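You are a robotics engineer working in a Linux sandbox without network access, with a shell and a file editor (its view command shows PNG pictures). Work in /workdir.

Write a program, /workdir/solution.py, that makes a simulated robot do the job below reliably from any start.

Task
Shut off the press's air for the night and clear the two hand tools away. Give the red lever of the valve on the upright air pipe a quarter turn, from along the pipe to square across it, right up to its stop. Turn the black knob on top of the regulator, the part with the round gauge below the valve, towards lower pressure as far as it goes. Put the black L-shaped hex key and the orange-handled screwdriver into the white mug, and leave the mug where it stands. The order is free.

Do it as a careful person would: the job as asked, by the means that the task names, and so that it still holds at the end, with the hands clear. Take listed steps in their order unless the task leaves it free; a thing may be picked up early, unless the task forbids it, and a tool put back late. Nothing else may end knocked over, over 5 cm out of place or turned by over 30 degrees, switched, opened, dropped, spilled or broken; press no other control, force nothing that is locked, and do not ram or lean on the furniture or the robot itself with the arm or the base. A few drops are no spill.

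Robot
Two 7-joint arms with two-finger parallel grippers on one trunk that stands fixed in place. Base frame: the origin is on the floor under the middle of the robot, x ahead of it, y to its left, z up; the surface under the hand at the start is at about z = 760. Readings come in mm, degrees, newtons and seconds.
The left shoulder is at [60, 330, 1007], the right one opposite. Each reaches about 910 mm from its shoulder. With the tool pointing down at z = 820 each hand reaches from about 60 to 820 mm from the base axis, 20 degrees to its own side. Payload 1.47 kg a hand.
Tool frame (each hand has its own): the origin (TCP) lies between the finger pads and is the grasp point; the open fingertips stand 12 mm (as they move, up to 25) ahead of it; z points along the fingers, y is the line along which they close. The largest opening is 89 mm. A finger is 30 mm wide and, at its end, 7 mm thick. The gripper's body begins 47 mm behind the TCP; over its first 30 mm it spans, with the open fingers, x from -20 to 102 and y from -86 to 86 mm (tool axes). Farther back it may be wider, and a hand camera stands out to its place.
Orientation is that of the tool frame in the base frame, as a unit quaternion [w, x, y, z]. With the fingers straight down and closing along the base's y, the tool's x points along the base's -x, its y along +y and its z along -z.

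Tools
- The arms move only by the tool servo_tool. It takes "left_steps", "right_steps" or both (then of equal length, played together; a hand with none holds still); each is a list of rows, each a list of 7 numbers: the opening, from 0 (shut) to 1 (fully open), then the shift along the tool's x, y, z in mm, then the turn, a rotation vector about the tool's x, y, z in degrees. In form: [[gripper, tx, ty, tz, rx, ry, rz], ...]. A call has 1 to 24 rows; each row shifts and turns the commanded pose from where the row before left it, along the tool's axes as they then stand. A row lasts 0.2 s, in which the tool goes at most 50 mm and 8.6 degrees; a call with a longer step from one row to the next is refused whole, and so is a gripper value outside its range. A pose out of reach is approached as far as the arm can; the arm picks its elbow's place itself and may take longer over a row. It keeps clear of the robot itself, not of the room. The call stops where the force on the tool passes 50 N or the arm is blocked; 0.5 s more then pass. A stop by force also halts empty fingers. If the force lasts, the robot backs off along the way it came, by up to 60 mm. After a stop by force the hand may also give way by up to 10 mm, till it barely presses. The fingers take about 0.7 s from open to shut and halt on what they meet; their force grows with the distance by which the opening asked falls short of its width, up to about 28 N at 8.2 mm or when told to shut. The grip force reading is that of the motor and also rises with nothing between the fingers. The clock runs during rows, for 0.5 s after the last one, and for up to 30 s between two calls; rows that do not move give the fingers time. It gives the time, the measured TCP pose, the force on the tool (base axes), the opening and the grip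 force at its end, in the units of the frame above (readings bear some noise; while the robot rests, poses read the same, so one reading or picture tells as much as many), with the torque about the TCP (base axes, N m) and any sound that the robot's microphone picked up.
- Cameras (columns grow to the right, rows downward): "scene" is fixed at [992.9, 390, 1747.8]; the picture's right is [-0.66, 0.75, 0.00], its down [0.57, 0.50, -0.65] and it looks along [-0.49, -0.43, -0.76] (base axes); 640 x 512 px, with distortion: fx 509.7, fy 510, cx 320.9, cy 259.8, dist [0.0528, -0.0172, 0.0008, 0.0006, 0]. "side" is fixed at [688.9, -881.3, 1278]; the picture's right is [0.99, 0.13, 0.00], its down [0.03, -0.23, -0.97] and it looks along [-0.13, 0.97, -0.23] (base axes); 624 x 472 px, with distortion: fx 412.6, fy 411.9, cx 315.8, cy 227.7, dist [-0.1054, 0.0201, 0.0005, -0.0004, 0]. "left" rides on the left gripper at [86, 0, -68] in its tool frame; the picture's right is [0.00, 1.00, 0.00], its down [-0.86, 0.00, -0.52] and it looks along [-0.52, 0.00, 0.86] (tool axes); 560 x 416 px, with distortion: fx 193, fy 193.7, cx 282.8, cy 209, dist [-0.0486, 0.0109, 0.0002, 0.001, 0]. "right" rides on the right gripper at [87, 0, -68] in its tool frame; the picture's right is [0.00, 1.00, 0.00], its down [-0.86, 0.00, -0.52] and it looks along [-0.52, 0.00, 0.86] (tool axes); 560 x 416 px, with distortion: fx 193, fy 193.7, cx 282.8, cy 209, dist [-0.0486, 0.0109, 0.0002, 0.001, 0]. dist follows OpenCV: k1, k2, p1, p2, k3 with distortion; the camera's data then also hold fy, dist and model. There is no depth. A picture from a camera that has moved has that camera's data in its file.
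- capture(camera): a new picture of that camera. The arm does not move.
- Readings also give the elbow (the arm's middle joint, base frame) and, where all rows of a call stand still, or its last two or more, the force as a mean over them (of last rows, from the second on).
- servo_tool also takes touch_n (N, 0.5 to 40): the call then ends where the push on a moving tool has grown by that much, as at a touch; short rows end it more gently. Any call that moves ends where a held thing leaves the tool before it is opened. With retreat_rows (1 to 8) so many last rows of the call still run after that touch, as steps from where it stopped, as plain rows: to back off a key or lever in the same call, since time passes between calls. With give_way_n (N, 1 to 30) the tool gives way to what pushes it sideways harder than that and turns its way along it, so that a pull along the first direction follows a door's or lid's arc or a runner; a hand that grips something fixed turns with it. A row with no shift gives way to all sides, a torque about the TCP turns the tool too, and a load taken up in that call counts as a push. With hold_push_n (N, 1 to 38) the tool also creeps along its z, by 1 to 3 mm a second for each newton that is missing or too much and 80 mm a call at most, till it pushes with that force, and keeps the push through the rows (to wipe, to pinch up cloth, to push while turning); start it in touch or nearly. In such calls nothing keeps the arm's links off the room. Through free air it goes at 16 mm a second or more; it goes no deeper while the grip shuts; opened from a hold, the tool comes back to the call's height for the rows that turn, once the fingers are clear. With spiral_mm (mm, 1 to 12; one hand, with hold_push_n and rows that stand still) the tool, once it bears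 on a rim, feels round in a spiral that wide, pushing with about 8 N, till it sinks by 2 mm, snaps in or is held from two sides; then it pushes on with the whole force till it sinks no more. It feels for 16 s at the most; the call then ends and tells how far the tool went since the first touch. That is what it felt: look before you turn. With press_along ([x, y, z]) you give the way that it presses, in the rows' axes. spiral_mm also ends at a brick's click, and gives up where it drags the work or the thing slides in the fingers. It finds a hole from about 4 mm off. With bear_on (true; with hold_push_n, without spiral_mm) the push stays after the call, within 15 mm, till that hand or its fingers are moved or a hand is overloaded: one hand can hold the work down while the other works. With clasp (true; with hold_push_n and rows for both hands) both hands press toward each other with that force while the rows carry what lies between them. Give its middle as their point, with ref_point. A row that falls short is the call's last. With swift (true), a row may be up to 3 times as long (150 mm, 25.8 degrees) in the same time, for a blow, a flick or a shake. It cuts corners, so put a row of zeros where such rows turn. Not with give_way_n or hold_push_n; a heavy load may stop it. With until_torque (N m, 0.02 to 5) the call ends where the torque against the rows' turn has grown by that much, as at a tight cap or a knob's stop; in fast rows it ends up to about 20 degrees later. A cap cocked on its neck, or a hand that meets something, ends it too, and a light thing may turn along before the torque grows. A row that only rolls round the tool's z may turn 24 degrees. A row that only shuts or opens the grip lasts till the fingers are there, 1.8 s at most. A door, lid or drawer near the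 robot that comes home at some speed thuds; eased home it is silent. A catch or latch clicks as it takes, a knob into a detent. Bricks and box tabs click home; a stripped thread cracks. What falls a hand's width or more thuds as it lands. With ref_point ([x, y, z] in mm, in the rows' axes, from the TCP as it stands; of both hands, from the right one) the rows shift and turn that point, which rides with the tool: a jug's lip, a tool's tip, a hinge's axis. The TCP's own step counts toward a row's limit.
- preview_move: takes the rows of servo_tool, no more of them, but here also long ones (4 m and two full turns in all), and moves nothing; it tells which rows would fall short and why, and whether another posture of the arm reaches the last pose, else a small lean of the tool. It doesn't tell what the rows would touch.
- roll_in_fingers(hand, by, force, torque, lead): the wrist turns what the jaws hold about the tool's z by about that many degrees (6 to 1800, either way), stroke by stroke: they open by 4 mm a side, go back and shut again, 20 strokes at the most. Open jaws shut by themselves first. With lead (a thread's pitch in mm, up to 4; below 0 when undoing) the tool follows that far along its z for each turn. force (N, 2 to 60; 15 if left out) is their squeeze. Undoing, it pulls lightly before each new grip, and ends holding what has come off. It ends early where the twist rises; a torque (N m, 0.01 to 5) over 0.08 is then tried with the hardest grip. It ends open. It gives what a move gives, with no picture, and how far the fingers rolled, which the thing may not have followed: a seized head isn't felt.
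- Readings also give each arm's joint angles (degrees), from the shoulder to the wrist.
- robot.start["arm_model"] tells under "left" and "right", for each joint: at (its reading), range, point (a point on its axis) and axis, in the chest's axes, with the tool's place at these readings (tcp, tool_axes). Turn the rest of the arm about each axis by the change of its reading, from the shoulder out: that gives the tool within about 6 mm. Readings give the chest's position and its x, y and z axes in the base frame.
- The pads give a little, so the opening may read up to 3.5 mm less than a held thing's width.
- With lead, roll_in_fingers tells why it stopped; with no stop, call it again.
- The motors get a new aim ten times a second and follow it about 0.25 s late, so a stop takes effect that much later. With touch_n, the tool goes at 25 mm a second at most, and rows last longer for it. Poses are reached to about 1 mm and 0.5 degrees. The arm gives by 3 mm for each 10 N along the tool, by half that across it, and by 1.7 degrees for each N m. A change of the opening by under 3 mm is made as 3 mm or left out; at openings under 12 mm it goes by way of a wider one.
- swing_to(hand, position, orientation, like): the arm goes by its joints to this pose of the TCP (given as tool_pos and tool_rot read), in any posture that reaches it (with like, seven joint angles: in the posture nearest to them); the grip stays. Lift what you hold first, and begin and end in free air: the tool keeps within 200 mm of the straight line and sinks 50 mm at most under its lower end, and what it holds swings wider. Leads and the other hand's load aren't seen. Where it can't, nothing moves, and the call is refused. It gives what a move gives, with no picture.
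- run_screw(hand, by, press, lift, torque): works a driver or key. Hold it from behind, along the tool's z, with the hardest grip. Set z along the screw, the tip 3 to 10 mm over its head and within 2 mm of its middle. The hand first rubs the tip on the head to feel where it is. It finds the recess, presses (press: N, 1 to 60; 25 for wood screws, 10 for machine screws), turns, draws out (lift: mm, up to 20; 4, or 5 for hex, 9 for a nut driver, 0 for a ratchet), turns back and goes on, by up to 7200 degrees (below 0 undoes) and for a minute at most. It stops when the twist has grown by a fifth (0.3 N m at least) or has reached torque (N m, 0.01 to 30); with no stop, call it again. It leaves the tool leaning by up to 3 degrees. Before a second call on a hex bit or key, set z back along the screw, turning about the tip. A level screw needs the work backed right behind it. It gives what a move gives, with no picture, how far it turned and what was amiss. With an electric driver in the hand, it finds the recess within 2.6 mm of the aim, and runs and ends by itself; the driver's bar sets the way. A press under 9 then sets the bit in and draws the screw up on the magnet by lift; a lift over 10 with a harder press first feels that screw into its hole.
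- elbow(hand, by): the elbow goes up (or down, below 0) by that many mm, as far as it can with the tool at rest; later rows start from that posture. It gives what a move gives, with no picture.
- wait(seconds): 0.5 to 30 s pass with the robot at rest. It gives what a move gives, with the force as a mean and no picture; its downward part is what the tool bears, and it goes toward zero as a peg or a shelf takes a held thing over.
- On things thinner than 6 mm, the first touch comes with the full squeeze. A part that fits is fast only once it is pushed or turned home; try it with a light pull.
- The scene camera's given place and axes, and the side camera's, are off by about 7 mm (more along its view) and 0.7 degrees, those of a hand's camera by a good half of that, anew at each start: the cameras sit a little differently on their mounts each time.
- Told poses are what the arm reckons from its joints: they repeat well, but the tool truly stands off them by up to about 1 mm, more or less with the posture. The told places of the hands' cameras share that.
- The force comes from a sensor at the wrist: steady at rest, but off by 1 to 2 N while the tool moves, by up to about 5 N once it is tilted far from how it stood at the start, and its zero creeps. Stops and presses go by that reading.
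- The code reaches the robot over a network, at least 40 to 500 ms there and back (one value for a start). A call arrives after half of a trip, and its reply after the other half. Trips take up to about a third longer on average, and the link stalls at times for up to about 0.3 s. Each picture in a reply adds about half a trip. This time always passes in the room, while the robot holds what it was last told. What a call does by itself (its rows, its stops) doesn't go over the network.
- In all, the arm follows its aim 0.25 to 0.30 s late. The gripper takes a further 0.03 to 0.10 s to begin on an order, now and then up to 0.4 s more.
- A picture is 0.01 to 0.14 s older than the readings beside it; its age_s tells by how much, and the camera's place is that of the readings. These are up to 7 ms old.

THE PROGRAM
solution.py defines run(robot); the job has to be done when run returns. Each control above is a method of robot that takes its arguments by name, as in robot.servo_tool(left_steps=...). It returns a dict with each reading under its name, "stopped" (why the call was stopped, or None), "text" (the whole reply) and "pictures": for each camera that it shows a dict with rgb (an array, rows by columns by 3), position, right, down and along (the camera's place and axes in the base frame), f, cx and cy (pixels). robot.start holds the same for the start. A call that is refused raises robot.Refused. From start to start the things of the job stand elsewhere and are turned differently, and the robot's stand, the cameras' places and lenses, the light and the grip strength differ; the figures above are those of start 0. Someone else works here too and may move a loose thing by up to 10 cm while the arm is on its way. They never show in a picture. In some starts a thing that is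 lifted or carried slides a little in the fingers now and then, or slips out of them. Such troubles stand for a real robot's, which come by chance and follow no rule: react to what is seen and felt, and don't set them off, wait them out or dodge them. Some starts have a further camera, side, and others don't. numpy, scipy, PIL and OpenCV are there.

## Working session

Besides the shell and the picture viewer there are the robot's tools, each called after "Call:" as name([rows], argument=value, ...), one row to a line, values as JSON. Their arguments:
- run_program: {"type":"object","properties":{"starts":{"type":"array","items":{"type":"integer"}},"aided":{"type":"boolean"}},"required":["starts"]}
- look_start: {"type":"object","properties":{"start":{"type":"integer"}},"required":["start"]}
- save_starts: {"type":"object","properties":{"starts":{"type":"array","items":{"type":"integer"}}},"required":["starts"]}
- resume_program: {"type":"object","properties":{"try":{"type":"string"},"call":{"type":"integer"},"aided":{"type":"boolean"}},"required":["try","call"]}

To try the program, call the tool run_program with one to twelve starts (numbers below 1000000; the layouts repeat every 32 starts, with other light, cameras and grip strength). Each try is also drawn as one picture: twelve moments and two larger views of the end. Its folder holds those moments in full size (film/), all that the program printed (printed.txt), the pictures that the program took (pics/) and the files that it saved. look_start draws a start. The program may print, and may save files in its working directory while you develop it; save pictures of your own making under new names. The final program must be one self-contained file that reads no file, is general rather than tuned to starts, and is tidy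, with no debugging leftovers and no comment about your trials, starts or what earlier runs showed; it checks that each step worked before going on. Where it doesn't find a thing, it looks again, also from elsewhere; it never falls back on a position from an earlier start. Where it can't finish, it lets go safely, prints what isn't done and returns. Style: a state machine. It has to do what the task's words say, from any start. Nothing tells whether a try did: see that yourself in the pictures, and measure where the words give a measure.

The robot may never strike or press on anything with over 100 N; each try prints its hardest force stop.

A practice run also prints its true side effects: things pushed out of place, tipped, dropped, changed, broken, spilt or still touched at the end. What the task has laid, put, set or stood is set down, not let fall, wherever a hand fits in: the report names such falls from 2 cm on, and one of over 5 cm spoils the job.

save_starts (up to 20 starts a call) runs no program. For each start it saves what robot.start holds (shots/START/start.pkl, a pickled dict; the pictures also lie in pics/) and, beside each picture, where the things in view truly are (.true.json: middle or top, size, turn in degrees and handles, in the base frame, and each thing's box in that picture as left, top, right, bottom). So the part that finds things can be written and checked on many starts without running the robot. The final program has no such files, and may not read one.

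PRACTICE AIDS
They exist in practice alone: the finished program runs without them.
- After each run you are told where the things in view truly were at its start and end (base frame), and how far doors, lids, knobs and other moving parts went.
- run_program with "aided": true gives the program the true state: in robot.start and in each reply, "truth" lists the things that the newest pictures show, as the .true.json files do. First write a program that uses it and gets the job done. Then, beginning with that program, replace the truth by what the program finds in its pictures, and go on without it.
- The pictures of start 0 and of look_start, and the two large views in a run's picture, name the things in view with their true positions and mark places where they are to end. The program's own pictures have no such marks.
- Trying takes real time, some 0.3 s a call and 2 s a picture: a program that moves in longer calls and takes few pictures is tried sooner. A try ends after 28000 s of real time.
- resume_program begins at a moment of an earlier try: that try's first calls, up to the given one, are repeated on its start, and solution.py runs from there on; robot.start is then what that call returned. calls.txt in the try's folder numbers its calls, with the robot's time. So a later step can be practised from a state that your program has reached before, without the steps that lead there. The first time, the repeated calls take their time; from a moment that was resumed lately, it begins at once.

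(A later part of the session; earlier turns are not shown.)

```bash
cd /workdir; ls -la . src aided dev; wc -l src/*.py aided/*.py; cat src/a_head.py src/b_arm.py src/c_world.py
```

```text
.:
total 108
drwxr-xr-x 12 agent agent  4096 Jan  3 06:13 .
drwxr-xr-x 22 root  root   4096 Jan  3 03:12 ..
drwxr-xr-x  2 agent agent  4096 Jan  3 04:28 aided
drwxr-xr-x  2 agent agent  4096 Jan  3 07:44 dev
drwxr-xr-x  2 agent agent  4096 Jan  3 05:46 exp
drwxr-xr-x  4 agent agent  4096 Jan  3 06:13 old
drwxr-xr-x  2 agent agent  4096 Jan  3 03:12 pics
drwxr-xr-x 69 agent agent  4096 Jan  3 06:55 runs
drwxr-xr-x 34 agent agent  4096 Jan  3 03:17 shots
-rw-r--r--  1 agent agent 56446 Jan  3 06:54 solution.py
drwxr-xr-x  2 agent agent  4096 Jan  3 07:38 src
drwxr-xr-x  3 agent agent  4096 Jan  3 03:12 start0
-rw-r--r--  1 agent agent   521 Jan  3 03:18 tab.py
drwxr-xr-x  2 agent agent  4096 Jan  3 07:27 v

aided:
total 24
drwxr-xr-x  2 agent agent  4096 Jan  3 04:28 .
drwxr-xr-x 12 agent agent  4096 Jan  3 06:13 ..
-rw-r--r--  1 agent agent  1821 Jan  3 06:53 g_eyes.py
-rw-r--r--  1 agent agent 10851 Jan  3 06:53 h_job.py

dev:
total 10108
drwxr-xr-x  2 agent agent    4096 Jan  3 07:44 .
drwxr-xr-x 12 agent agent    4096 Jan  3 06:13 ..
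-rw-r--r--  1 agent agent 1376384 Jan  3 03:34 V0.npy
-rw-r--r--  1 agent agent 2064512 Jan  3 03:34 V1.npy
-rw-r--r--  1 agent agent 1605760 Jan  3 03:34 V2.npy
-rw-r--r--  1 agent agent 1949824 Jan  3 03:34 V3.npy
-rw-r--r--  1 agent agent 1835136 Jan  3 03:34 V4.npy
-rw-r--r--  1 agent agent 1376384 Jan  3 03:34 V5.npy
-rw-r--r--  1 agent agent    2026 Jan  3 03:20 base.py
-rw-r--r--  1 agent agent     947 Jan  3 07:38 bias.py
-rw-r--r--  1 agent agent     334 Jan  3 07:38 cal.py
-rw-r--r--  1 agent agent    1351 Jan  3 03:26 cam0.py
-rw-r--r--  1 agent agent    4461 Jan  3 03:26 d0.py
-rw-r--r--  1 agent agent    2907 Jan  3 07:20 data.py
-rw-r--r--  1 agent agent    1803 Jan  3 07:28 dims.py
-rw-r--r--  1 agent agent    1224 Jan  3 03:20 e1.py
-rw-r--r--  1 agent agent    2454 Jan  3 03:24 e2.py
-rw-r--r--  1 agent agent    1447 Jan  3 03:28 e3.py
-rw-r--r--  1 agent agent    2451 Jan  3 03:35 e4.py
-rw-r--r--  1 agent agent    1272 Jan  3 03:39 e5.py
-rw-r--r--  1 agent agent    2004 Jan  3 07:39 ev.py
-rw-r--r--  1 agent agent     515 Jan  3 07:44 ev0.py
-rw-r--r--  1 agent agent    3464 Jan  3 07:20 hfit.py
-rw-r--r--  1 agent agent    1084 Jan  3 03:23 kin0.py
-rw-r--r--  1 agent agent     886 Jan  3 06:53 lay.py
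-rw-r--r--  1 agent agent     905 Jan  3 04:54 map.py
-rw-r--r--  1 agent agent     497 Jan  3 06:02 mont.py
-rw-r--r--  1 agent agent    2473 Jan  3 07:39 offsets.pkl
-rw-r--r--  1 agent agent    2201 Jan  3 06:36 p1.py
-rw-r--r--  1 agent agent     482 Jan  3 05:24 p2.py
-rw-r--r--  1 agent agent     538 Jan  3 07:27 show.py
-rw-r--r--  1 agent agent     778 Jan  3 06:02 sw.py
-rw-r--r--  1 agent agent    1302 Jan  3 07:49 t.py
-rw-r--r--  1 agent agent    1657 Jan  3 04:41 x1.py

src:
total 84
drwxr-xr-x  2 agent agent  4096 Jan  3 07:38 .
drwxr-xr-x 12 agent agent  4096 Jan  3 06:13 ..
-rw-r--r--  1 agent agent  2541 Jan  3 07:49 a_head.py
-rw-r--r--  1 agent agent  6958 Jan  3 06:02 b_arm.py
-rw-r--r--  1 agent agent  6871 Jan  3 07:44 c_world.py
-rw-r--r--  1 agent agent  8765 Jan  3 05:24 d_plan.py
-rw-r--r--  1 agent agent 13025 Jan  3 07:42 e_ways.py
-rw-r--r--  1 agent agent  6111 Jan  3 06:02 f_body.py
-rw-r--r--  1 agent agent 11110 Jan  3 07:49 g_sight.py
-rw-r--r--  1 agent agent  6053 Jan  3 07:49 h_find.py
   96 src/a_head.py
  127 src/b_arm.py
  145 src/c_world.py
  178 src/d_plan.py
  242 src/e_ways.py
  131 src/f_body.py
  203 src/g_sight.py
  116 src/h_find.py
   39 aided/g_eyes.py
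  197 aided/h_job.py
 1474 total
"""Shut off the press's air and put the hex key and the screwdriver into the mug.

Lengths are in mm and angles in degrees, in the base frame unless said otherwise.
A pose is a pair (point, rotation matrix).
"""
import itertools
from dataclasses import dataclass, field, replace

import cv2
import numpy as np
from scipy import ndimage, optimize
from scipy.spatial.transform import Rotation

X, Y, Z = np.eye(3)
HANDS = ("left", "right")
BENCH = 760.0            # height of the bench top
WIDEST = 89.0            # largest opening of the fingers

# The air fitting, in its own frame: origin on the floor under the pipe, x from the
# lever towards the pipe, y away from the regulator.
PIVOT = np.array([-29.0, 0.0, 1125.0])
SLEEVE = (32.0, 101.0)   # the lever's red sleeve, from the pivot
SLEEVE_HALF = (4.0, 9.0)
KNOB = np.array([0.0, -95.0, 956.0])
KNOB_RADIUS, KNOB_HEIGHT = 16.5, 30.0
DIAL = np.array([-42.0, -95.0, 931.0])
DIAL_RADIUS = 21.5
BENCH_FRONT, BENCH_SIDE = -635.0, 148.0

MUG_INNER, MUG_OUTER = 36.0, 39.5
MUG_FLOOR, MUG_RIM = BENCH + 8, BENCH + 95


class Setback(Exception):
    """A step did not work out; the state machine decides what to try next."""


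# ---------------------------------------------------------------- geometry

def unit(v):
    v = np.asarray(v, float)
    return v / np.maximum(np.linalg.norm(v, axis=-1, keepdims=True), 1e-12)


def turn(axis, degrees):
    return Rotation.from_rotvec(unit(axis) * np.radians(degrees)).as_matrix()


def heading(degrees):
    return np.array([np.cos(np.radians(degrees)), np.sin(np.radians(degrees)), 0.0])


def bearing(v):
    return np.degrees(np.arctan2(v[1], v[0]))


def wrap(degrees):
    return (degrees + 180) % 360 - 180


def axes(z, x):
    """The rotation with this z axis, and its x axis as near to x as can be."""
    z = unit(z)
    x = unit(x - z * (x @ z))
    return np.column_stack([x, np.cross(z, x), z])


def aimed(yaw, pitch):
    """The tool pointing towards yaw and down by pitch, with its camera on top."""
    return turn(Z, yaw) @ turn(Y, pitch) @ axes(X, Z)


def rotvec(R):
    return Rotation.from_matrix(R).as_rotvec()


def into(pose, points):
    return (np.asarray(points, float) - pose[0]) @ pose[1]


def out_of(pose, points):
    return np.asarray(points, float) @ pose[1].T + pose[0]


def shifted(pose, by):
    return pose[0] + by, pose[1]


def backed(pose, by):
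    return shifted(pose, -by * pose[1][:, 2])


def chain(first, last, count):
    return np.linspace(np.array(first, float), np.array(last, float), count)


# ---------------------------------------------------------------- the robot's shape

# Balls that wrap the left arm stretched upward: link, place from the shoulder, radius.
LINK_BALLS = np.array([
    (1, 0, -78, 0, 52), (1, 0, -78, 55, 50), (1, 0, -75, 110, 52), (1, 0, -35, 130, 50),
    (1, 0, 0, 150, 48), (1, 0, 0, 195, 48), (2, 0, 0, 230, 47), (2, 25, -15, 270, 50),
    (2, 52, -28, 293, 52), (3, 52, 30, 293, 48), (3, 52, 70, 293, 47), (3, 15, 65, 340, 47),
    (3, -25, 45, 375, 47), (3, -25, 0, 385, 50), (3, -25, 0, 430, 47), (4, -25, 0, 475, 47),
    (4, -25, 25, 515, 38), (4, -25, 55, 555, 33), (4, -25, 65, 595, 32), (4, -25, 55, 635, 42),
    (5, -25, -15, 635, 47), (5, -25, 20, 635, 45), (5, -65, -10, 640, 50), (5, -101, 0, 620, 42),
    (5, -101, 0, 665, 45), (5, -101, 0, 705, 40)], float)
UPPER_ARM = int(np.sum(LINK_BALLS[:, 0] <= 2))
PALM_BALLS = np.array(
    [(x, y, -53, 8) for x in (-15, 15) for y in (-42, -21, 0, 21, 42)]
    + [(0, y, -69, 25) for y in (-28, 0, 28)]
    + [(0, y, -97, 31) for y in (-22, 22)] + [(0, y, -126, 37) for y in (-14, 14)]
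    + [(0, 0, -155, 40), (-42, 0, -99, 28), (58, 0, -105, 14), (90, 0, -80, 25)], float)
CAMERA_AT = np.array([86.5, 0.0, -68.0])
CAMERA_TILT = 31.2


def tip_reach(width):
    """How far the fingertips stand ahead of the TCP; they swing on a parallel linkage."""
    return np.sqrt(55.0 ** 2 - (width / 2 - 9) ** 2) - 30.0


def finger_balls(width):
    tip, inner = tip_reach(width), width / 2
    one = [(x, inner + 3.5, tip - 3.5, 3.5) for x in (-11.5, 0, 11.5)]
    one += [(x, inner + 6, tip - back, 6) for x in (-9, 9) for back in (14, 24, 34)]
    one += [(x, inner + 10, tip - 46, 11) for x in (-4, 4)]
    one += chain((0, inner + 20, tip - 48, 8), (0, 47 + 0.35 * width, -40 - 0.3 * width, 8), 3).tolist()
    one = np.array(one)
    return np.vstack([one, one * (1, -1, 1, 1)])


def tip_corners(width):
    return np.array([(x, y, tip_reach(width)) for x in (-15, 15) for y in (-width / 2 - 7, width / 2 + 7)])


class Arm:
    """Kinematics of one arm, for many postures at once."""

    def __init__(self, start, hand):
        model = start["arm_model"][hand]
        chest = (np.array(start["chest position"]), np.array(start["chest axes"]).T)
        self.limits = np.array(model["range"], float)
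        self.mirror = 1.0 if hand == "left" else -1.0
        self._describe(out_of(chest, model["point"]), unit(model["axis"]) @ chest[1].T,
                       out_of(chest, model["tcp"]), chest[1] @ np.array(model["tool_axes"]).T)
        tcp, R, points, lines, _ = self.forward(-np.array([model["at"]]))
        self._describe(points[0], lines[0], tcp[0], Rotation.from_matrix(R[0]).as_matrix())
        self.shoulder = self.points[0]
        self.link_points = self.shoulder + LINK_BALLS[:, 1:4] * (1, self.mirror, 1)
        self.parked = np.array([-35.0, -25.0, 0.0, 80.0, 0.0, 122.0, 0.0])

    def _describe(self, points, lines, tcp, R):
        self.points, self.lines, self.tcp, self.tool = points, lines, tcp, R
        self.skew = np.array([np.cross(np.eye(3), line) for line in lines])

    def forward(self, q):
        """The tool's pose, each joint's place and axis, and each link's displacement."""
        sin, cos = np.sin(np.radians(q))[..., None, None], np.cos(np.radians(q))[..., None, None]
        R, t = np.broadcast_to(np.eye(3), (len(q), 3, 3)), np.zeros((len(q), 3))
        points, lines, links = [], [], []
        for i, (point, line, skew) in enumerate(zip(self.points, self.lines, self.skew)):
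            points.append(R @ point + t)
            lines.append(R @ line)
            R = R @ (np.eye(3) + sin[:, i] * skew + (1 - cos[:, i]) * (skew @ skew))
            t = points[-1] - R @ point
            links.append((t, R))
        return R @ self.tcp + t, R @ self.tool, np.stack(points, 1), np.stack(lines, 1), links

    def pose(self, q):
        tcp, R = self.forward(np.array([q], float))[:2]
        return tcp[0], R[0]

    def settle(self, q, points, turns, rounds, damping):
        """Least joint motion towards the poses, as the servo does it; also what is still missing."""
        for left in range(rounds, -1, -1):
            tcp, R, places, lines, _ = self.forward(q)
            E = turns @ R.transpose(0, 2, 1)
            sine = np.stack([E[:, 2, 1] - E[:, 1, 2], E[:, 0, 2] - E[:, 2, 0], E[:, 1, 0] - E[:, 0, 1]], 1) / 2
            angle = np.arctan2(np.linalg.norm(sine, axis=1), (np.trace(E, axis1=1, axis2=2) - 1) / 2)
            error = np.hstack([(points - tcp) / 200, unit(sine) * angle[:, None]])
            if not left:
                return q, 200 * np.linalg.norm(error, axis=1)
            Jt = np.concatenate([np.cross(lines, tcp[:, None] - places) / 200, lines], 2)
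            J = Jt.transpose(0, 2, 1)
            step = (Jt @ np.linalg.solve(J @ Jt + damping * np.eye(6), error[..., None]))[..., 0]
            step *= np.minimum(1, 0.5 / (np.abs(step).max(1, keepdims=True) + 1e-9))
            q = np.clip(q + np.degrees(step), self.limits[:, 0], self.limits[:, 1])

    def reaches(self, points, turns):
        """Whether the wrist can be near enough to the shoulder for these poses."""
        offset = points - 247 * turns[..., 2] - self.shoulder
        along = (offset * turns[..., 2]).sum(-1)
        return np.hypot(along, np.sqrt((offset ** 2).sum(-1) - along ** 2) - 76) < 650

    def easy(self, q):
        """Whether the postures keep away from the joints' ends and from the stretched elbow."""
        low = np.maximum(self.limits[:, 0] + 14, (-161, -100, -161, 27, -161, -80, -161))
        high = np.minimum(self.limits[:, 1] - 14, (161, 100, 161, 158, 161, 150, 161))
        return np.all((q >= low) & (q <= high), axis=-1)

    def guesses(self, points, rng):
        """Random elbow-up postures that face the points."""
        count = len(points)
        offset = points - self.shoulder
        swivel = rng.normal(0, 30, count)
        facing = -self.mirror * np.degrees(np.arctan2(offset[:, 1], offset[:, 0]))
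        return np.column_stack([facing - swivel, rng.uniform(5, 55, count), swivel, rng.uniform(60, 110, count),
                                rng.uniform(-130, 130, count), rng.uniform(-40, 90, count),
                                rng.uniform(-130, 130, count)])

    def balls(self, q, in_tool):
        """Centres of the balls of the links, followed by those that ride with the tool."""
        tcp, R, _, _, links = self.forward(q)
        centres = [links[int(k)][1] @ point + links[int(k)][0] for k, point in zip(LINK_BALLS[:, 0], self.link_points)]
        return np.concatenate([np.stack(centres, 1), in_tool @ R.transpose(0, 2, 1) + tcp[:, None]], 1)

    def apart(self, a, b):
        """The farthest that any part from the elbow on lies from itself in two postures."""
        centres = self.balls(np.array([a, b], float), PALM_BALLS[:, :3])[:, UPPER_ARM:]
        return np.linalg.norm(centres[0] - centres[1], axis=1).max()


# ---------------------------------------------------------------- things and obstacles

@dataclass
class HandTool:
    """A tool's shape in its own frame; x runs towards the end that goes into the mug first."""
    name: str
    balls: np.ndarray        # centre and radius of balls that wrap it
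    height: float            # of its origin over the bench as it lies
    droop: float             # of its x axis as it lies
    foot: np.ndarray         # middle of the end that goes in first
    thickness: float         # where it is held
    opening: float           # of the fingers before they take it
    release: float           # of the fingers to let it go
    tip_clearance: float     # of the fingers over the bench as they take it


KEY = HandTool("hex key", np.vstack([chain((-45, 0, 0, 2.8), (45, 0, 0, 2.8), 13),
                                     chain((45, 8, 0, 2.8), (45, 31, 0, 2.8), 4)]),
               2.5, 0.0, np.array([47.5, 8.0, 0.0]), 5.0, 24.0, 13.0, 0.0)
DRIVER = HandTool("screwdriver", np.vstack([chain((86, 0, 0, 17), (53, 0, 0, 16.5), 4),
                                            chain((38, 0, 0, 15), (9, 0, 0, 12), 3),
                                            chain((-8, 0, 0, 3), (-99, 0, 0, 3), 10)]),
                  11.0, -4.2, np.array([102.0, 0.0, 0.0]), 25.0, 44.0, 42.0, 1.5)
SHAFT = replace(DRIVER, thickness=6.0, opening=24.0, release=24.0, tip_clearance=0.0)
RAISED_KEY = replace(KEY, opening=20.0, tip_clearance=3.0)
TOOLS = {tool.name: tool for tool in (KEY, DRIVER)}
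KEY_BEND, KEY_PROP = 45.0, -8.0      # along the key: its short arm, and where it is laid on the screwdriver's shaft


def lying(tool, x, y, yaw, flipped=False):
    return np.array([x, y, BENCH + tool.height]), turn(Z, yaw) @ turn(Y, tool.droop) @ turn(X, 180 * flipped)


def tilted(key, degrees):
    """The key with its long arm raised about the short one."""
    bend, R = out_of(key, KEY_BEND * X), turn(np.cross(Z, key[1][:, 0]), degrees) @ key[1]
    return bend - KEY_BEND * R[:, 0], R


def crossing(key, driver):
    """How far along the key and along the screwdriver their axes cross, seen from above."""
    lines = np.column_stack([key[1][:2, 0], -driver[1][:2, 0]])
    return np.linalg.lstsq(lines, (driver[0] - key[0])[:2], rcond=None)[0]


def propped_slope(driver, along_key, along_driver):
    """The slope of a key whose long arm lies on the screwdriver's shaft."""
    rise = out_of(driver, along_driver * X)[2] + 5.5 - BENCH - KEY.height
    return np.degrees(np.arcsin(rise / (KEY_BEND - along_key)))


def load_of(tool, pose):
    return np.column_stack([out_of(pose, tool.balls[:, :3]), tool.balls[:, 3]])


def slope(key):
    return np.degrees(np.arcsin(-key[1][2, 0]))


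def standing(x, y, yaw):
    return np.array([x, y, 0.0]), turn(Z, yaw)


def box(pose, low, high):
    middle, half = (np.array(high) + low) / 2, (np.array(high) - low) / 2

    def distance(points):
        over = np.abs(into(pose, points) - middle) - half
        return np.linalg.norm(np.maximum(over, 0), axis=-1) + np.minimum(over.max(-1), 0)
    return distance


def tube(centre, outer, bottom, top, inner=None):
    inner = -outer if inner is None else inner

    def distance(points):
        radius = np.hypot(points[..., 0] - centre[0], points[..., 1] - centre[1])
        aside = np.maximum(radius - outer, inner - radius)
        beyond = np.maximum(points[..., 2] - top, bottom - points[..., 2])
        return np.hypot(np.maximum(aside, 0), np.maximum(beyond, 0)) + np.minimum(np.maximum(aside, beyond), 0)
    return distance


def heap(centres, radii):
    def distance(points):
        square = (points ** 2).sum(-1)[..., None] - 2 * points @ centres.T + (centres ** 2).sum(-1)
        return (np.sqrt(np.maximum(square, 0)) - radii).min(-1)
    return distance


def lever_pose(fitting, angle):
    """The lever's frame: origin at the pivot, z along the lever."""
    return out_of(fitting, PIVOT), fitting[1] @ turn(-X, angle)


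def fixed_equipment(fitting):
    """The air fitting and the equipment that it serves, by name."""
    def at(x, y):
        return out_of(fitting, (x, y, 0))
    bends = [(0, -125, 933), (-5, -175, 922), (-12, -200, 880), (-22, -220, 835), (-32, -250, 810), (-35, -300, 805)]
    hose = np.vstack([chain(a, b, 5) for a, b in zip(bends, bends[1:])])
    return [("pipe", tube(at(0, 0), 12.5, 920, 3000)),
            ("pipe", tube(at(0, 0), 20, 1088, 1160)),
            ("pipe", box(fitting, (-13, -75, 920), (13, 0, 946))),
            ("stand", box(fitting, (-33, -33, BENCH), (33, 33, BENCH + 7))),
            ("stand", box(fitting, (10, -20, BENCH), (24, 20, 1055))),
            ("stand", box(fitting, (-18, -21, 975), (24, 21, 995))),
            ("regulator", box(fitting, (-44, -118, 908), (23, -72, KNOB[2]))),
            ("regulator", tube(at(*KNOB[:2]), 18, 835, 910)),
            ("knob", tube(at(*KNOB[:2]), KNOB_RADIUS, KNOB[2], KNOB[2] + KNOB_HEIGHT)),
            ("hose", heap(out_of(fitting, hose), 6.0)),
            ("press", box(fitting, (-72, -1400, 798), (15, -299, 836))),
            ("press", box(fitting, (-85, -1400, BENCH), (60, -375, 836))),
            ("press", box(fitting, (-65, -1400, BENCH), (15, -465, 885))),
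            ("rods", box(fitting, (-245, -1100, BENCH), (-70, -376, 800))),
            ("rods", box(fitting, (-372, -1100, BENCH), (-245, -432, 800)))]


@dataclass
class World:
    """What has been seen so far."""
    fitting: tuple = None
    lever: float = 0.0
    mug: tuple = None                                # x towards its handle
    on_bench: dict = field(default_factory=dict)     # a tool's name: its pose
    in_mug: dict = field(default_factory=dict)       # a tool's name: where its foot and its top are from the mug's axis

    def obstacles(self):
        robot = standing(0, 0, 0)
        found = [("bench", lambda points: points[..., 2] - BENCH),
                 ("robot", tube((-30, 0), 55, 0, 1600)),
                 ("robot", box(robot, (-130, -170, 1470), (70, 170, 1700))),
                 ("robot", tube((60, 330), 62, 0, 1060)), ("robot", tube((60, -330), 62, 0, 1060))]
        if self.fitting is not None:
            found += fixed_equipment(self.fitting)
            found.append(("lever", box(lever_pose(self.fitting, self.lever), (-4, -9, -12), (4, 9, SLEEVE[1]))))
        if self.mug is not None:
            found.append(("mug", tube(self.mug[0], MUG_OUTER, BENCH, MUG_RIM, MUG_INNER)))
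            found.append(("mug", box(self.mug, (MUG_OUTER, -14, BENCH + 20), (78, 14, MUG_RIM - 8))))
            if DRIVER.name in self.in_mug:
                found.append(("mug", tube(self.mug[0], 85, MUG_RIM, MUG_RIM + 115)))
        for name, pose in self.on_bench.items():
            balls = load_of(TOOLS[name], pose)
            found.append((name, heap(balls[:, :3], balls[:, 3] + 5)))
        return found
```

```bash
cd /workdir; cat src/d_plan.py src/e_ways.py
```

```text
# ---------------------------------------------------------------- planning

@dataclass
class Option:
    """One way to do a piece of work: the tool's poses, joined by straight moves."""
    poses: list
    cost: float = 0.0
    load: np.ndarray = None      # balls of what is carried, in the tool's frame
    detail: object = None


@dataclass
class Leg:
    """What holds on the way to a pose."""
    width: float                 # of the fingers
    touches: tuple = ()          # what the fingers and their load may touch
    loaded: bool = False
    slack: float = 0.0           # taken off the usual clearances


@dataclass
class Work:
    """Options that share their legs."""
    options: list
    legs: list
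    hardest: int = 0             # the pose that is hardest to reach


@dataclass
class Route:
    hand: str
    option: Option
    joints: np.ndarray           # the posture at each pose
    cost: float


class Planner:
    LINK_GAP, PALM_GAP, FINGER_GAP, SWING_GAP = 16.0, 7.0, 3.0, 22.0

    def __init__(self, start, world):
        self.arms = {hand: Arm(start, hand) for hand in HANDS}
        self.world = world
        self.rng = np.random.default_rng(1)

    def surroundings(self, hand, other_joints):
        other = self.arms[HANDS[hand == "left"]]
        in_tool = np.vstack([PALM_BALLS[-11:], (0, 55, -35, 40), (0, -55, -35, 40), (0, 0, -5, 40)])
        centres = other.balls(np.array([other_joints], float), in_tool[:, :3])[0]
        radii = np.r_[LINK_BALLS[:, 4], in_tool[:, 3]] + 15
        return self.world.obstacles() + [("other arm", heap(centres, radii))]

    def room(self, hand, q, width, obstacles, touches=(), load=None, gap=None):
        """For each posture, by how much the nearest part keeps more than its clearance."""
        parts = [PALM_BALLS, finger_balls(width), np.zeros((0, 4)) if load is None else load]
        in_tool = np.vstack(parts)
        centres = self.arms[hand].balls(q, in_tool[:, :3])
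        gaps = np.repeat([self.LINK_GAP, self.PALM_GAP, self.FINGER_GAP, self.FINGER_GAP],
                         [len(LINK_BALLS)] + [len(part) for part in parts])
        radii = np.r_[LINK_BALLS[:, 4], in_tool[:, 3]] + (gaps if gap is None else gap)
        least = np.full(len(q), np.inf)
        for name, distance in obstacles:
            span = slice(UPPER_ARM if name == "robot" else 0,
                         len(LINK_BALLS) + len(PALM_BALLS) if name in touches else None)
            least = np.minimum(least, (distance(centres[:, span]) - radii[span]).min(1))
        return least

    def trace(self, arm, q, first, last):
        """The postures that straight moves lead through, and which of the moves can be made."""
        shift = last[0] - first[0]
        spin = rotvec(first[1].transpose(0, 2, 1) @ last[1])
        count = int(np.ceil(max(1, np.linalg.norm(shift, axis=1).max() / 22,
                                np.degrees(np.linalg.norm(spin, axis=1).max()) / 8)))
        postures, fine = [q], np.ones(len(q), bool)
        for part in np.arange(1, count + 1) / count:
            q, missing = arm.settle(q, first[0] + part * shift,
                                    first[1] @ Rotation.from_rotvec(part * spin).as_matrix(), 3, 1e-4)
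            fine &= (missing < 1) & arm.easy(q) & (np.abs(q - postures[-1]).max(1) < 28)
            postures.append(q)
        return np.stack(postures, 1), fine

    def routes(self, hand, work, joints, from_here, tries):
        """The options that the arm can follow, cheapest first, with the postures of each leg."""
        arm, count = self.arms[hand], len(work.legs)
        points = np.reshape([[pose[0] for pose in option.poses] for option in work.options], (-1, count, 3))
        turns = np.reshape([[pose[1] for pose in option.poses] for option in work.options], (-1, count, 3, 3))
        which = np.flatnonzero(arm.reaches(points, turns).all(1))
        if not len(which):
            return
        if from_here:
            q = np.tile(joints, (len(which), 1))
            order = [(k - 1, k) for k in range(count)]
            tcp, R = arm.pose(joints)
            points = np.concatenate([points, np.broadcast_to(tcp, (len(points), 1, 3))], 1)
            turns = np.concatenate([turns, np.broadcast_to(R, (len(points), 1, 3, 3))], 1)
            reached, legs = {-1: q}, {}
        else:
            which = np.repeat(which, tries)
            goal = points[which, work.hardest], turns[which, work.hardest]
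            q, _ = arm.settle(arm.guesses(goal[0], self.rng), *goal, 22, 2e-2)
            q, missing = arm.settle(q, *goal, 8, 1e-4)
            fine = (missing < 0.5) & arm.easy(q)
            which, reached, legs = which[fine], {work.hardest: q[fine]}, {}
            order = [(k + 1, k) for k in range(work.hardest - 1, -1, -1)]
            order += [(k - 1, k) for k in range(work.hardest + 1, count)]
        for a, b in order:
            if not len(which):
                return
            leg, fine = self.trace(arm, reached[a], (points[which, a], turns[which, a]),
                                   (points[which, b], turns[which, b]))
            reached[b], legs[max(a, b)] = leg[:, -1], leg
            which = which[fine]
            reached, legs = ({k: q[fine] for k, q in kept.items()} for kept in (reached, legs))
        if not len(which):
            return
        postures = np.stack([reached[k] for k in range(count)], 1)
        elbow = arm.forward(postures[:, work.hardest])[2][:, 3]
        cost = (np.array([work.options[i].cost for i in which])
                + sum(np.abs(np.diff(leg, axis=1)).max(2).sum(1) for leg in legs.values()) / 100
                + np.abs(postures[:, 0] - joints).max(1) / 150
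                + np.maximum(0, 1250 - elbow[:, 2]) / 150
                + np.maximum(0, np.abs(postures[..., ::2]).max((1, 2)) - 120) / 30
                + np.maximum(0, 45 - postures[..., 3].min(1)) / 15)
        for i in np.argsort(cost):
            yield Route(hand, work.options[which[i]], postures[i], cost[i]), {k: leg[i] for k, leg in legs.items()}

    def plan(self, hand, work, joints, other_joints, from_here=False, tries=6, patience=1500):
        """The cheapest route that keeps clear of everything, or None."""
        obstacles = self.surroundings(hand, other_joints)
        best, cleared = None, 0
        for route, paths in itertools.islice(self.routes(hand, work, joints, from_here, tries), patience):
            if best and (route.cost > best.cost or cleared > 12):
                break
            least = np.inf
            if not from_here:
                least = self.room(hand, route.joints[:1], work.legs[0].width, obstacles, gap=self.SWING_GAP)[0]
            for k in sorted(paths, key=lambda k: abs(k - work.hardest)):
                if least < 0:
                    break
                leg = work.legs[k]
                load = route.option.load if leg.loaded else None
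                least = min(least, self.room(hand, paths[k], leg.width, obstacles, leg.touches, load).min() + leg.slack)
            if least >= 0:
                cleared += 1
                route.cost += max(0, 8 - least) / 8
                if best is None or route.cost < best.cost:
                    best = route
        return best

    def swing_path(self, hand, first, last, width, other_joints):
        """Postures to swing through from the first to the last, or None."""
        arm, obstacles = self.arms[hand], self.surroundings(hand, other_joints)
        least = min(0, self.room(hand, np.array([first, last]), width, obstacles, gap=self.SWING_GAP).min()) - 1

        def clear(a, b):
            q = chain(a, b, int(np.abs(b - a).max() / 3) + 2)
            return all(self.room(hand, part, width, obstacles, gap=self.SWING_GAP).min() >= least
                       for part in (q[::6], q))

        if clear(first, last):
            return [last]
        vias = np.vstack([(first + last) / 2 + self.rng.normal(0, 22, (60, 7)),
                          first + self.rng.normal(0, 20, (50, 7)), last + self.rng.normal(0, 20, (50, 7)),
                          arm.parked + self.rng.normal(0, 30, (40, 7))])
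        vias = vias[arm.easy(vias) & (self.room(hand, vias, width, obstacles, gap=2 * self.SWING_GAP) > 0)]
        vias = sorted(vias, key=lambda q: np.linalg.norm(q - first) + np.linalg.norm(q - last))
        leaving, arriving = [], []
        for via in vias:
            leaves, arrives = clear(first, via), clear(via, last)
            if leaves and arrives:
                return [via, last]
            leaving += [via] * leaves
            arriving += [via] * arrives
        for a, b in itertools.product(leaving[:12], arriving[:12]):
            if clear(a, b):
                return [a, b, last]
        return None


# ---------------------------------------------------------------- ways to do the work

SHUT_FINGERS = np.vstack([chain((x, 7 * side, tip_reach(0)), (x, 12 * side, tip_reach(0) - 36), 37)
                          for x in (-15, 15) for side in (-1, 1)])


@dataclass
class Push:
    """How the shut fingers lie against the lever's trailing side; they roll with it and bear on its far end."""
    fitting: tuple
    radius: float
    attitude: np.ndarray     # of the tool at the lever's stop

    def pose(self, angle, gap=0.0):
        """The tool's pose, and how far the fingers reach past the lever's front face."""
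        lever = lever_pose(self.fitting, angle)
        R = self.attitude @ turn(Z, 86 - angle)
        edges = SHUT_FINGERS @ R.T @ lever[1]
        x = 11 - edges[:, 0].max()
        beside = edges[np.abs(edges[:, 0] + x) <= SLEEVE_HALF[0] + 0.5]
        if not len(beside):
            beside = edges
        y = -SLEEVE_HALF[1] - gap - beside[:, 1].max()
        tips = edges[::37]
        reach = tips[tips[:, 1] > tips[:, 1].max() - 3, 0].max() + x + SLEEVE_HALF[0]
        return (out_of(lever, (x, y, self.radius - tips[:, 2].mean())), R), reach


def lever_work(fitting, angle):
    """Stand off, go in beside the lever, push it round, ease off, come out."""
    options = []
    for yaw, pitch, radius, roll in itertools.product(range(-30, 31, 10), (-12, 0, 12), (90, 76), (0, 90, -90)):
        push = Push(fitting, radius, fitting[1] @ aimed(yaw, pitch) @ turn(Z, roll))
        arc, reaches = zip(*(push.pose(a) for a in np.linspace(angle, 96, 7)))
        if min(reaches) > 9:
            first, last = push.pose(angle, 8)[0], push.pose(90, 8)[0]
            poses = [backed(first, 90), first, *arc[1:], last, backed(last, 90)]
            cost = (15 - min(reaches)) / 4 + (abs(yaw) + abs(pitch)) / 40 + (90 - radius) / 10 + (roll == 0)
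            options.append(Option(poses, cost, detail=push))
    return Work(options, [Leg(0)] + [Leg(0, ("lever",), slack=2)] * 9, hardest=2)


KNOB_OPENING = 52.0


def knob_work(fitting):
    """Stand off, then go round the knob from the start of a stroke to its end."""
    centre = out_of(fitting, KNOB + 22.5 * Z)
    options = []
    for middle, stroke, pitch, ahead in itertools.product(range(-48, 49, 6), (54, 38, 24, 14), (12, 4, 20), (11, 16)):
        grips = [backed((centre, fitting[1] @ aimed(middle + part * stroke, pitch)), ahead) for part in (-0.5, 0, 0.5)]
        cost = 80 / stroke + abs(pitch - 12) / 16 + (ahead - 11) / 5
        options.append(Option([backed(grips[0], 80), *grips], cost, detail=(stroke, ahead)))
    return Work(options, [Leg(KNOB_OPENING)] + [Leg(KNOB_OPENING, ("knob",), slack=2)] * 3, hardest=2)


def pinch(tool, point, along, pitch, roll=0.0, camera_behind=True):
    """The pose for taking a lying bar: the fingers aim at the point and lean along the bar by pitch."""
    along = unit(along * (1, 1, 0))
    R = turn(along, roll) @ turn(np.cross(along, Z), pitch) @ axes(-Z, -along if camera_behind else along)
    lowest = (np.vstack([tip_corners(tool.thickness), tip_corners(tool.opening)]) @ R.T)[:, 2].min()
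    height = BENCH + tool.tip_clearance - lowest
    return point + R[:, 2] * (height - point[2]) / R[2, 2], R


def grips(tool, pose):
    """Grips by the end that stays on top in the mug, each with its cost."""
    along = pose[1][:, 0]
    if tool is KEY:
        return [(pinch(KEY, out_of(pose, (-42, 0, 0)), along, 0), 0)]
    if tool is RAISED_KEY:
        return [(pinch(tool, out_of(pose, (-38 + pitch / 8, 0, 0)), along, pitch, roll, behind),
                 abs(pitch) / 30 + abs(roll) / 15)
                for (pitch, behind), roll in itertools.product(
                    ((0, True), (12, True), (-12, True), (24, False), (34, False)), (0, 12, -12))]
    return [(pinch(DRIVER, out_of(pose, (3 + pitch / 8, 0, 0)), along, pitch, roll, behind),
             abs(pitch) / 12 + abs(roll) / 5)
            for (pitch, behind), roll in itertools.product(
                ((0, True), (10, True), (-10, True), (0, False), (12, False), (22, False)), (0, 6, -6))]


def stances(tool, world):
    """Ways for a tool to stand in the mug: its yaw and lean, its foot's place and a cost.

    The key leans on the far wall and leaves the near half free; the handle goes down where there is most room.
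    """
    floor = world.mug[0] + MUG_FLOOR * Z
    spots = np.array([(x, y, 0) for x in range(-18, 19, 2) for y in range(-18, 19, 2)])
    heights = chain((0, 0, 4), (0, 0, MUG_RIM - MUG_FLOOR), 8)
    for yaw, lean in itertools.product(range(0, 360, 20), (13, 19) if tool.name == KEY.name else (3, 9, 15)):
        if tool.name == KEY.name:
            yield yaw, lean, floor + (17 - lean) * heading(yaw) + 14 * Z, abs(lean - 13) / 12
            continue
        axis = spots[:, None] + heights + heights[:, 2:] * np.tan(np.radians(lean)) * heading(yaw)
        room = MUG_INNER - np.linalg.norm(axis[..., :2], axis=2).max(1)
        for foot, top in world.in_mug.values():
            room = np.minimum(room, heap(chain(foot, top, 20), 2.5)(axis).min(1) + 2)
        for gap in (4, 12):
            yield yaw, lean, floor + spots[room.argmax()] + gap * Z, max(0, 27 - room.max()) / 3 + gap / 12


def placings(tool, held, stands):
    """The poses over the mug, in it and drawn back for a tool held at this pose in the hand, with their cost."""
    foot = out_of(held, tool.foot)
    upright = axes(-held[1][:, 0], Z).T
    for yaw, lean, spot, cost in stands:
        tip = turn(Z, yaw) @ turn(Y, lean)
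        R = tip @ upright
        inside = (spot - R @ foot, R)
        way_in, way_out = (tip[:, 2], -R[:, 2]) if tool is DRIVER else (Z, unit(Z - R[:, 2]))
        yield [shifted(inside, (MUG_RIM + 24 - spot[2]) * way_in), inside, shifted(inside, 85 * way_out)], cost


def placing_legs(tool):
    return [Leg(tool.thickness, (tool.name,), True), Leg(tool.thickness, (tool.name,), True, 2),
            Leg(tool.release, (tool.name,), slack=1)]


def in_hand(grip, pose):
    return into(grip, pose[0]), grip[1].T @ pose[1]


def taking_legs(tool):
    on_bench = (tool.name, "bench") + (DRIVER.name,) * (tool is RAISED_KEY)
    return [Leg(tool.opening), Leg(tool.opening, on_bench, slack=2), Leg(tool.thickness, on_bench, True, 2)]


def pick_work(tool, pose, world):
    """Stand off, take the tool, lift it, and stand it in the mug."""
    options, stands = [], list(stances(tool, world))
    for grip, cost in grips(tool, pose):
        held = in_hand(grip, pose)
        taking = [backed(grip, 80), grip, shifted(grip, 120 * Z)]
        options += [Option(taking + poses, cost + more, load_of(tool, held), held)
                    for poses, more in placings(tool, held, stands)]
    return Work(options, taking_legs(tool) + placing_legs(tool), hardest=1)


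def place_work(tool, held, world):
    options = [Option(poses, cost, load_of(tool, held)) for poses, cost in placings(tool, held, stances(tool, world))]
    return Work(options, placing_legs(tool), hardest=1)


def pinches(tool, pose, shoulder):
    """Grips that are good enough to slide a tool over the bench: the key anywhere, the screwdriver by its shaft."""
    if tool is KEY:
        part, spots = KEY, [((x, 0, 0), X) for x in (-32, -5, 21)] + [((45, 22, 0), Y)]
        leans = [(pitch, 0, skew) for pitch in (0, 15, 28, 38, 48, 57) for skew in (0, 20, -20)[:1 + 2 * (pitch > 30)]]
    else:
        part, spots = SHAFT, [((x, 0, 0), X) for x in (-30, -55, -80)]
        leans = [(pitch, roll, 0) for pitch in (0, 15, 28, 38, 48) for roll in (0, 12, -12, 22, -22)]
    for (spot, line), way, (pitch, roll, skew) in itertools.product(spots, (1, -1), leans):
        along = turn(Z, skew) @ pose[1] @ line * way
        if not pitch or along @ (pose[0] - shoulder) > 0:
            ahead = (15 / np.cos(np.radians(pitch)) - 5) * (pitch > 0)
            yield (pinch(part, out_of(pose, spot) + ahead * along, along, pitch, roll, camera_behind=False),
                   pitch / 30 + abs(roll) / 10 + abs(skew) / 20)


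def way_clear(tool, world):
    """The shortest slide that takes a tool well clear of the other one without pushing that."""
    own = load_of(tool, world.on_bench[tool.name])
    for name, pose in world.on_bench.items():
        if name == tool.name:
            continue
        balls = load_of(TOOLS[name], pose)
        ways = np.array([heading(yaw) for yaw in range(0, 360, 15)])[:, None] * np.arange(0, 120, 4)[:, None]
        gaps = (heap(balls[:, :3], balls[:, 3])(ways[:, :, None] + own[:, :3]) - own[:, 3]).min(2)
        gentle = np.minimum.accumulate(gaps, axis=1) >= min(gaps[0, 0], 5) - 1.5
        lengths = np.where(gentle & (gaps > 12), np.linalg.norm(ways, axis=2), np.inf)
        return ways[np.unravel_index(lengths.argmin(), lengths.shape)]
    return np.zeros(3)


def sliding_legs(tool):
    """The legs for standing off, taking, parting from the other tool and carrying."""
    off, taking, carrying = taking_legs(tool)
    return off, taking, replace(carrying, touches=("bench", *TOOLS)), carrying


def fetch_work(tool, world, shoulder, lift):
    """Stand off, pinch the tool where it can be reached, take it to a handier place at that lift, come away."""
    pose, options = world.on_bench[tool.name], []
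    places, clear = list(handy_places(tool, world, shoulder)), way_clear(tool, world)
    for grip, cost in pinches(tool, pose, shoulder):
        held = in_hand(grip, pose)
        for shift, more in places:
            there = shifted(grip, shift)
            poses = [backed(grip, 70), grip, shifted(grip, clear + Z), shifted(grip, clear + lift * Z),
                     shifted(there, lift * Z), there, shifted(backed(there, 50), 40 * Z)]
            options.append(Option(poses, cost + more, load_of(tool, held), held))
    off, taking, parting, carrying = sliding_legs(KEY if tool is KEY else SHAFT)
    return Work(options, [off, taking, parting, carrying, carrying, carrying, taking], hardest=1)


def handy_places(tool, world, shoulder):
    """Shifts that bring a tool well inside the free part of the bench, each with its cost."""
    point = out_of(world.on_bench[tool.name], (20 if tool is KEY else -20) * X)
    for distance, yaw in itertools.product((110, 180, 260), range(0, 360, 24)):
        place = point + distance * heading(yaw)
        x, y, _ = into(world.fitting, place)
        reach = np.linalg.norm((place - shoulder)[:2])
        if -480 < x < -90 and -280 < y < 30 and reach < max(590, np.linalg.norm((point - shoulder)[:2]) - 30):
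            crowding = max(0, 220 - np.linalg.norm((place - world.mug[0])[:2]))
            yield distance * heading(yaw), distance / 300 + max(0, reach - 520) / 40 + crowding / 30


def leanings(driver, flipped):
    """Poses of the key with its short arm on the bench and its long arm across the screwdriver's shaft."""
    for x, across in itertools.product((-42, -62), (90, -90, 75, -75, 105, -105)):
        yaw, rise = bearing(driver[1][:, 0]) + across, propped_slope(driver, KEY_PROP, x)
        middle = out_of(driver, x * X) + ((KEY_BEND - KEY_PROP) * np.cos(np.radians(rise)) - KEY_BEND) * heading(yaw)
        yield tilted(lying(KEY, *middle[:2], yaw, flipped), rise)


def prop_work(world, leaning, lift):
    """Stand off, pinch the key, bring it before the shaft, raise its long arm, lay that on the shaft, come away."""
    pose, options, clear = world.on_bench[KEY.name], [], way_clear(KEY, world)
    along = unit(leaning[1][:, 0] * (1, 1, 0))
    before = shifted(tilted(leaning, -slope(leaning)), (58 * along if lift < 20 else 0) + lift * Z)
    raised = shifted(tilted(leaning, 4), max(lift, 7) * Z)
    for behind in (True, False):
        grip = pinch(KEY, out_of(pose, 21 * X), pose[1][:, 0], 0, camera_behind=behind)
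        hand = in_hand(pose, grip)
        keys = [shifted(pose, clear + Z), shifted(pose, clear + lift * Z), before,
                shifted(raised, 58 * along * (lift < 20)), raised, shifted(leaning, 2 * Z)]
        poses = [(out_of(key, hand[0]), key[1] @ hand[1]) for key in keys]
        options.append(Option([backed(grip, 70), grip, *poses, backed(poses[-1], 70)],
                              np.linalg.norm(pose[0] - leaning[0]) / 300, load_of(KEY, in_hand(grip, pose)), leaning))
    off, taking, laying, carrying = sliding_legs(KEY)
    return Work(options, [off, taking, laying, carrying, carrying, carrying, laying, laying,
                          replace(laying, width=KEY.release, loaded=False)], hardest=1)


def look_work(target, distances, downs, yaws):
    """Poses from which the hand's camera looks at the target; the first of each list is liked best."""
    options = []
    for (i, distance), (j, down), yaw in itertools.product(enumerate(distances), enumerate(downs), yaws):
        R = aimed(yaw, down - CAMERA_TILT)
        camera = target - distance * aimed(yaw, down)[:, 2]
        options.append(Option([(camera - R @ CAMERA_AT, R)], (i + j) / 2 + abs(yaw - np.mean(yaws)) / 60))
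    return Work(options, [Leg(WIDEST)])
```

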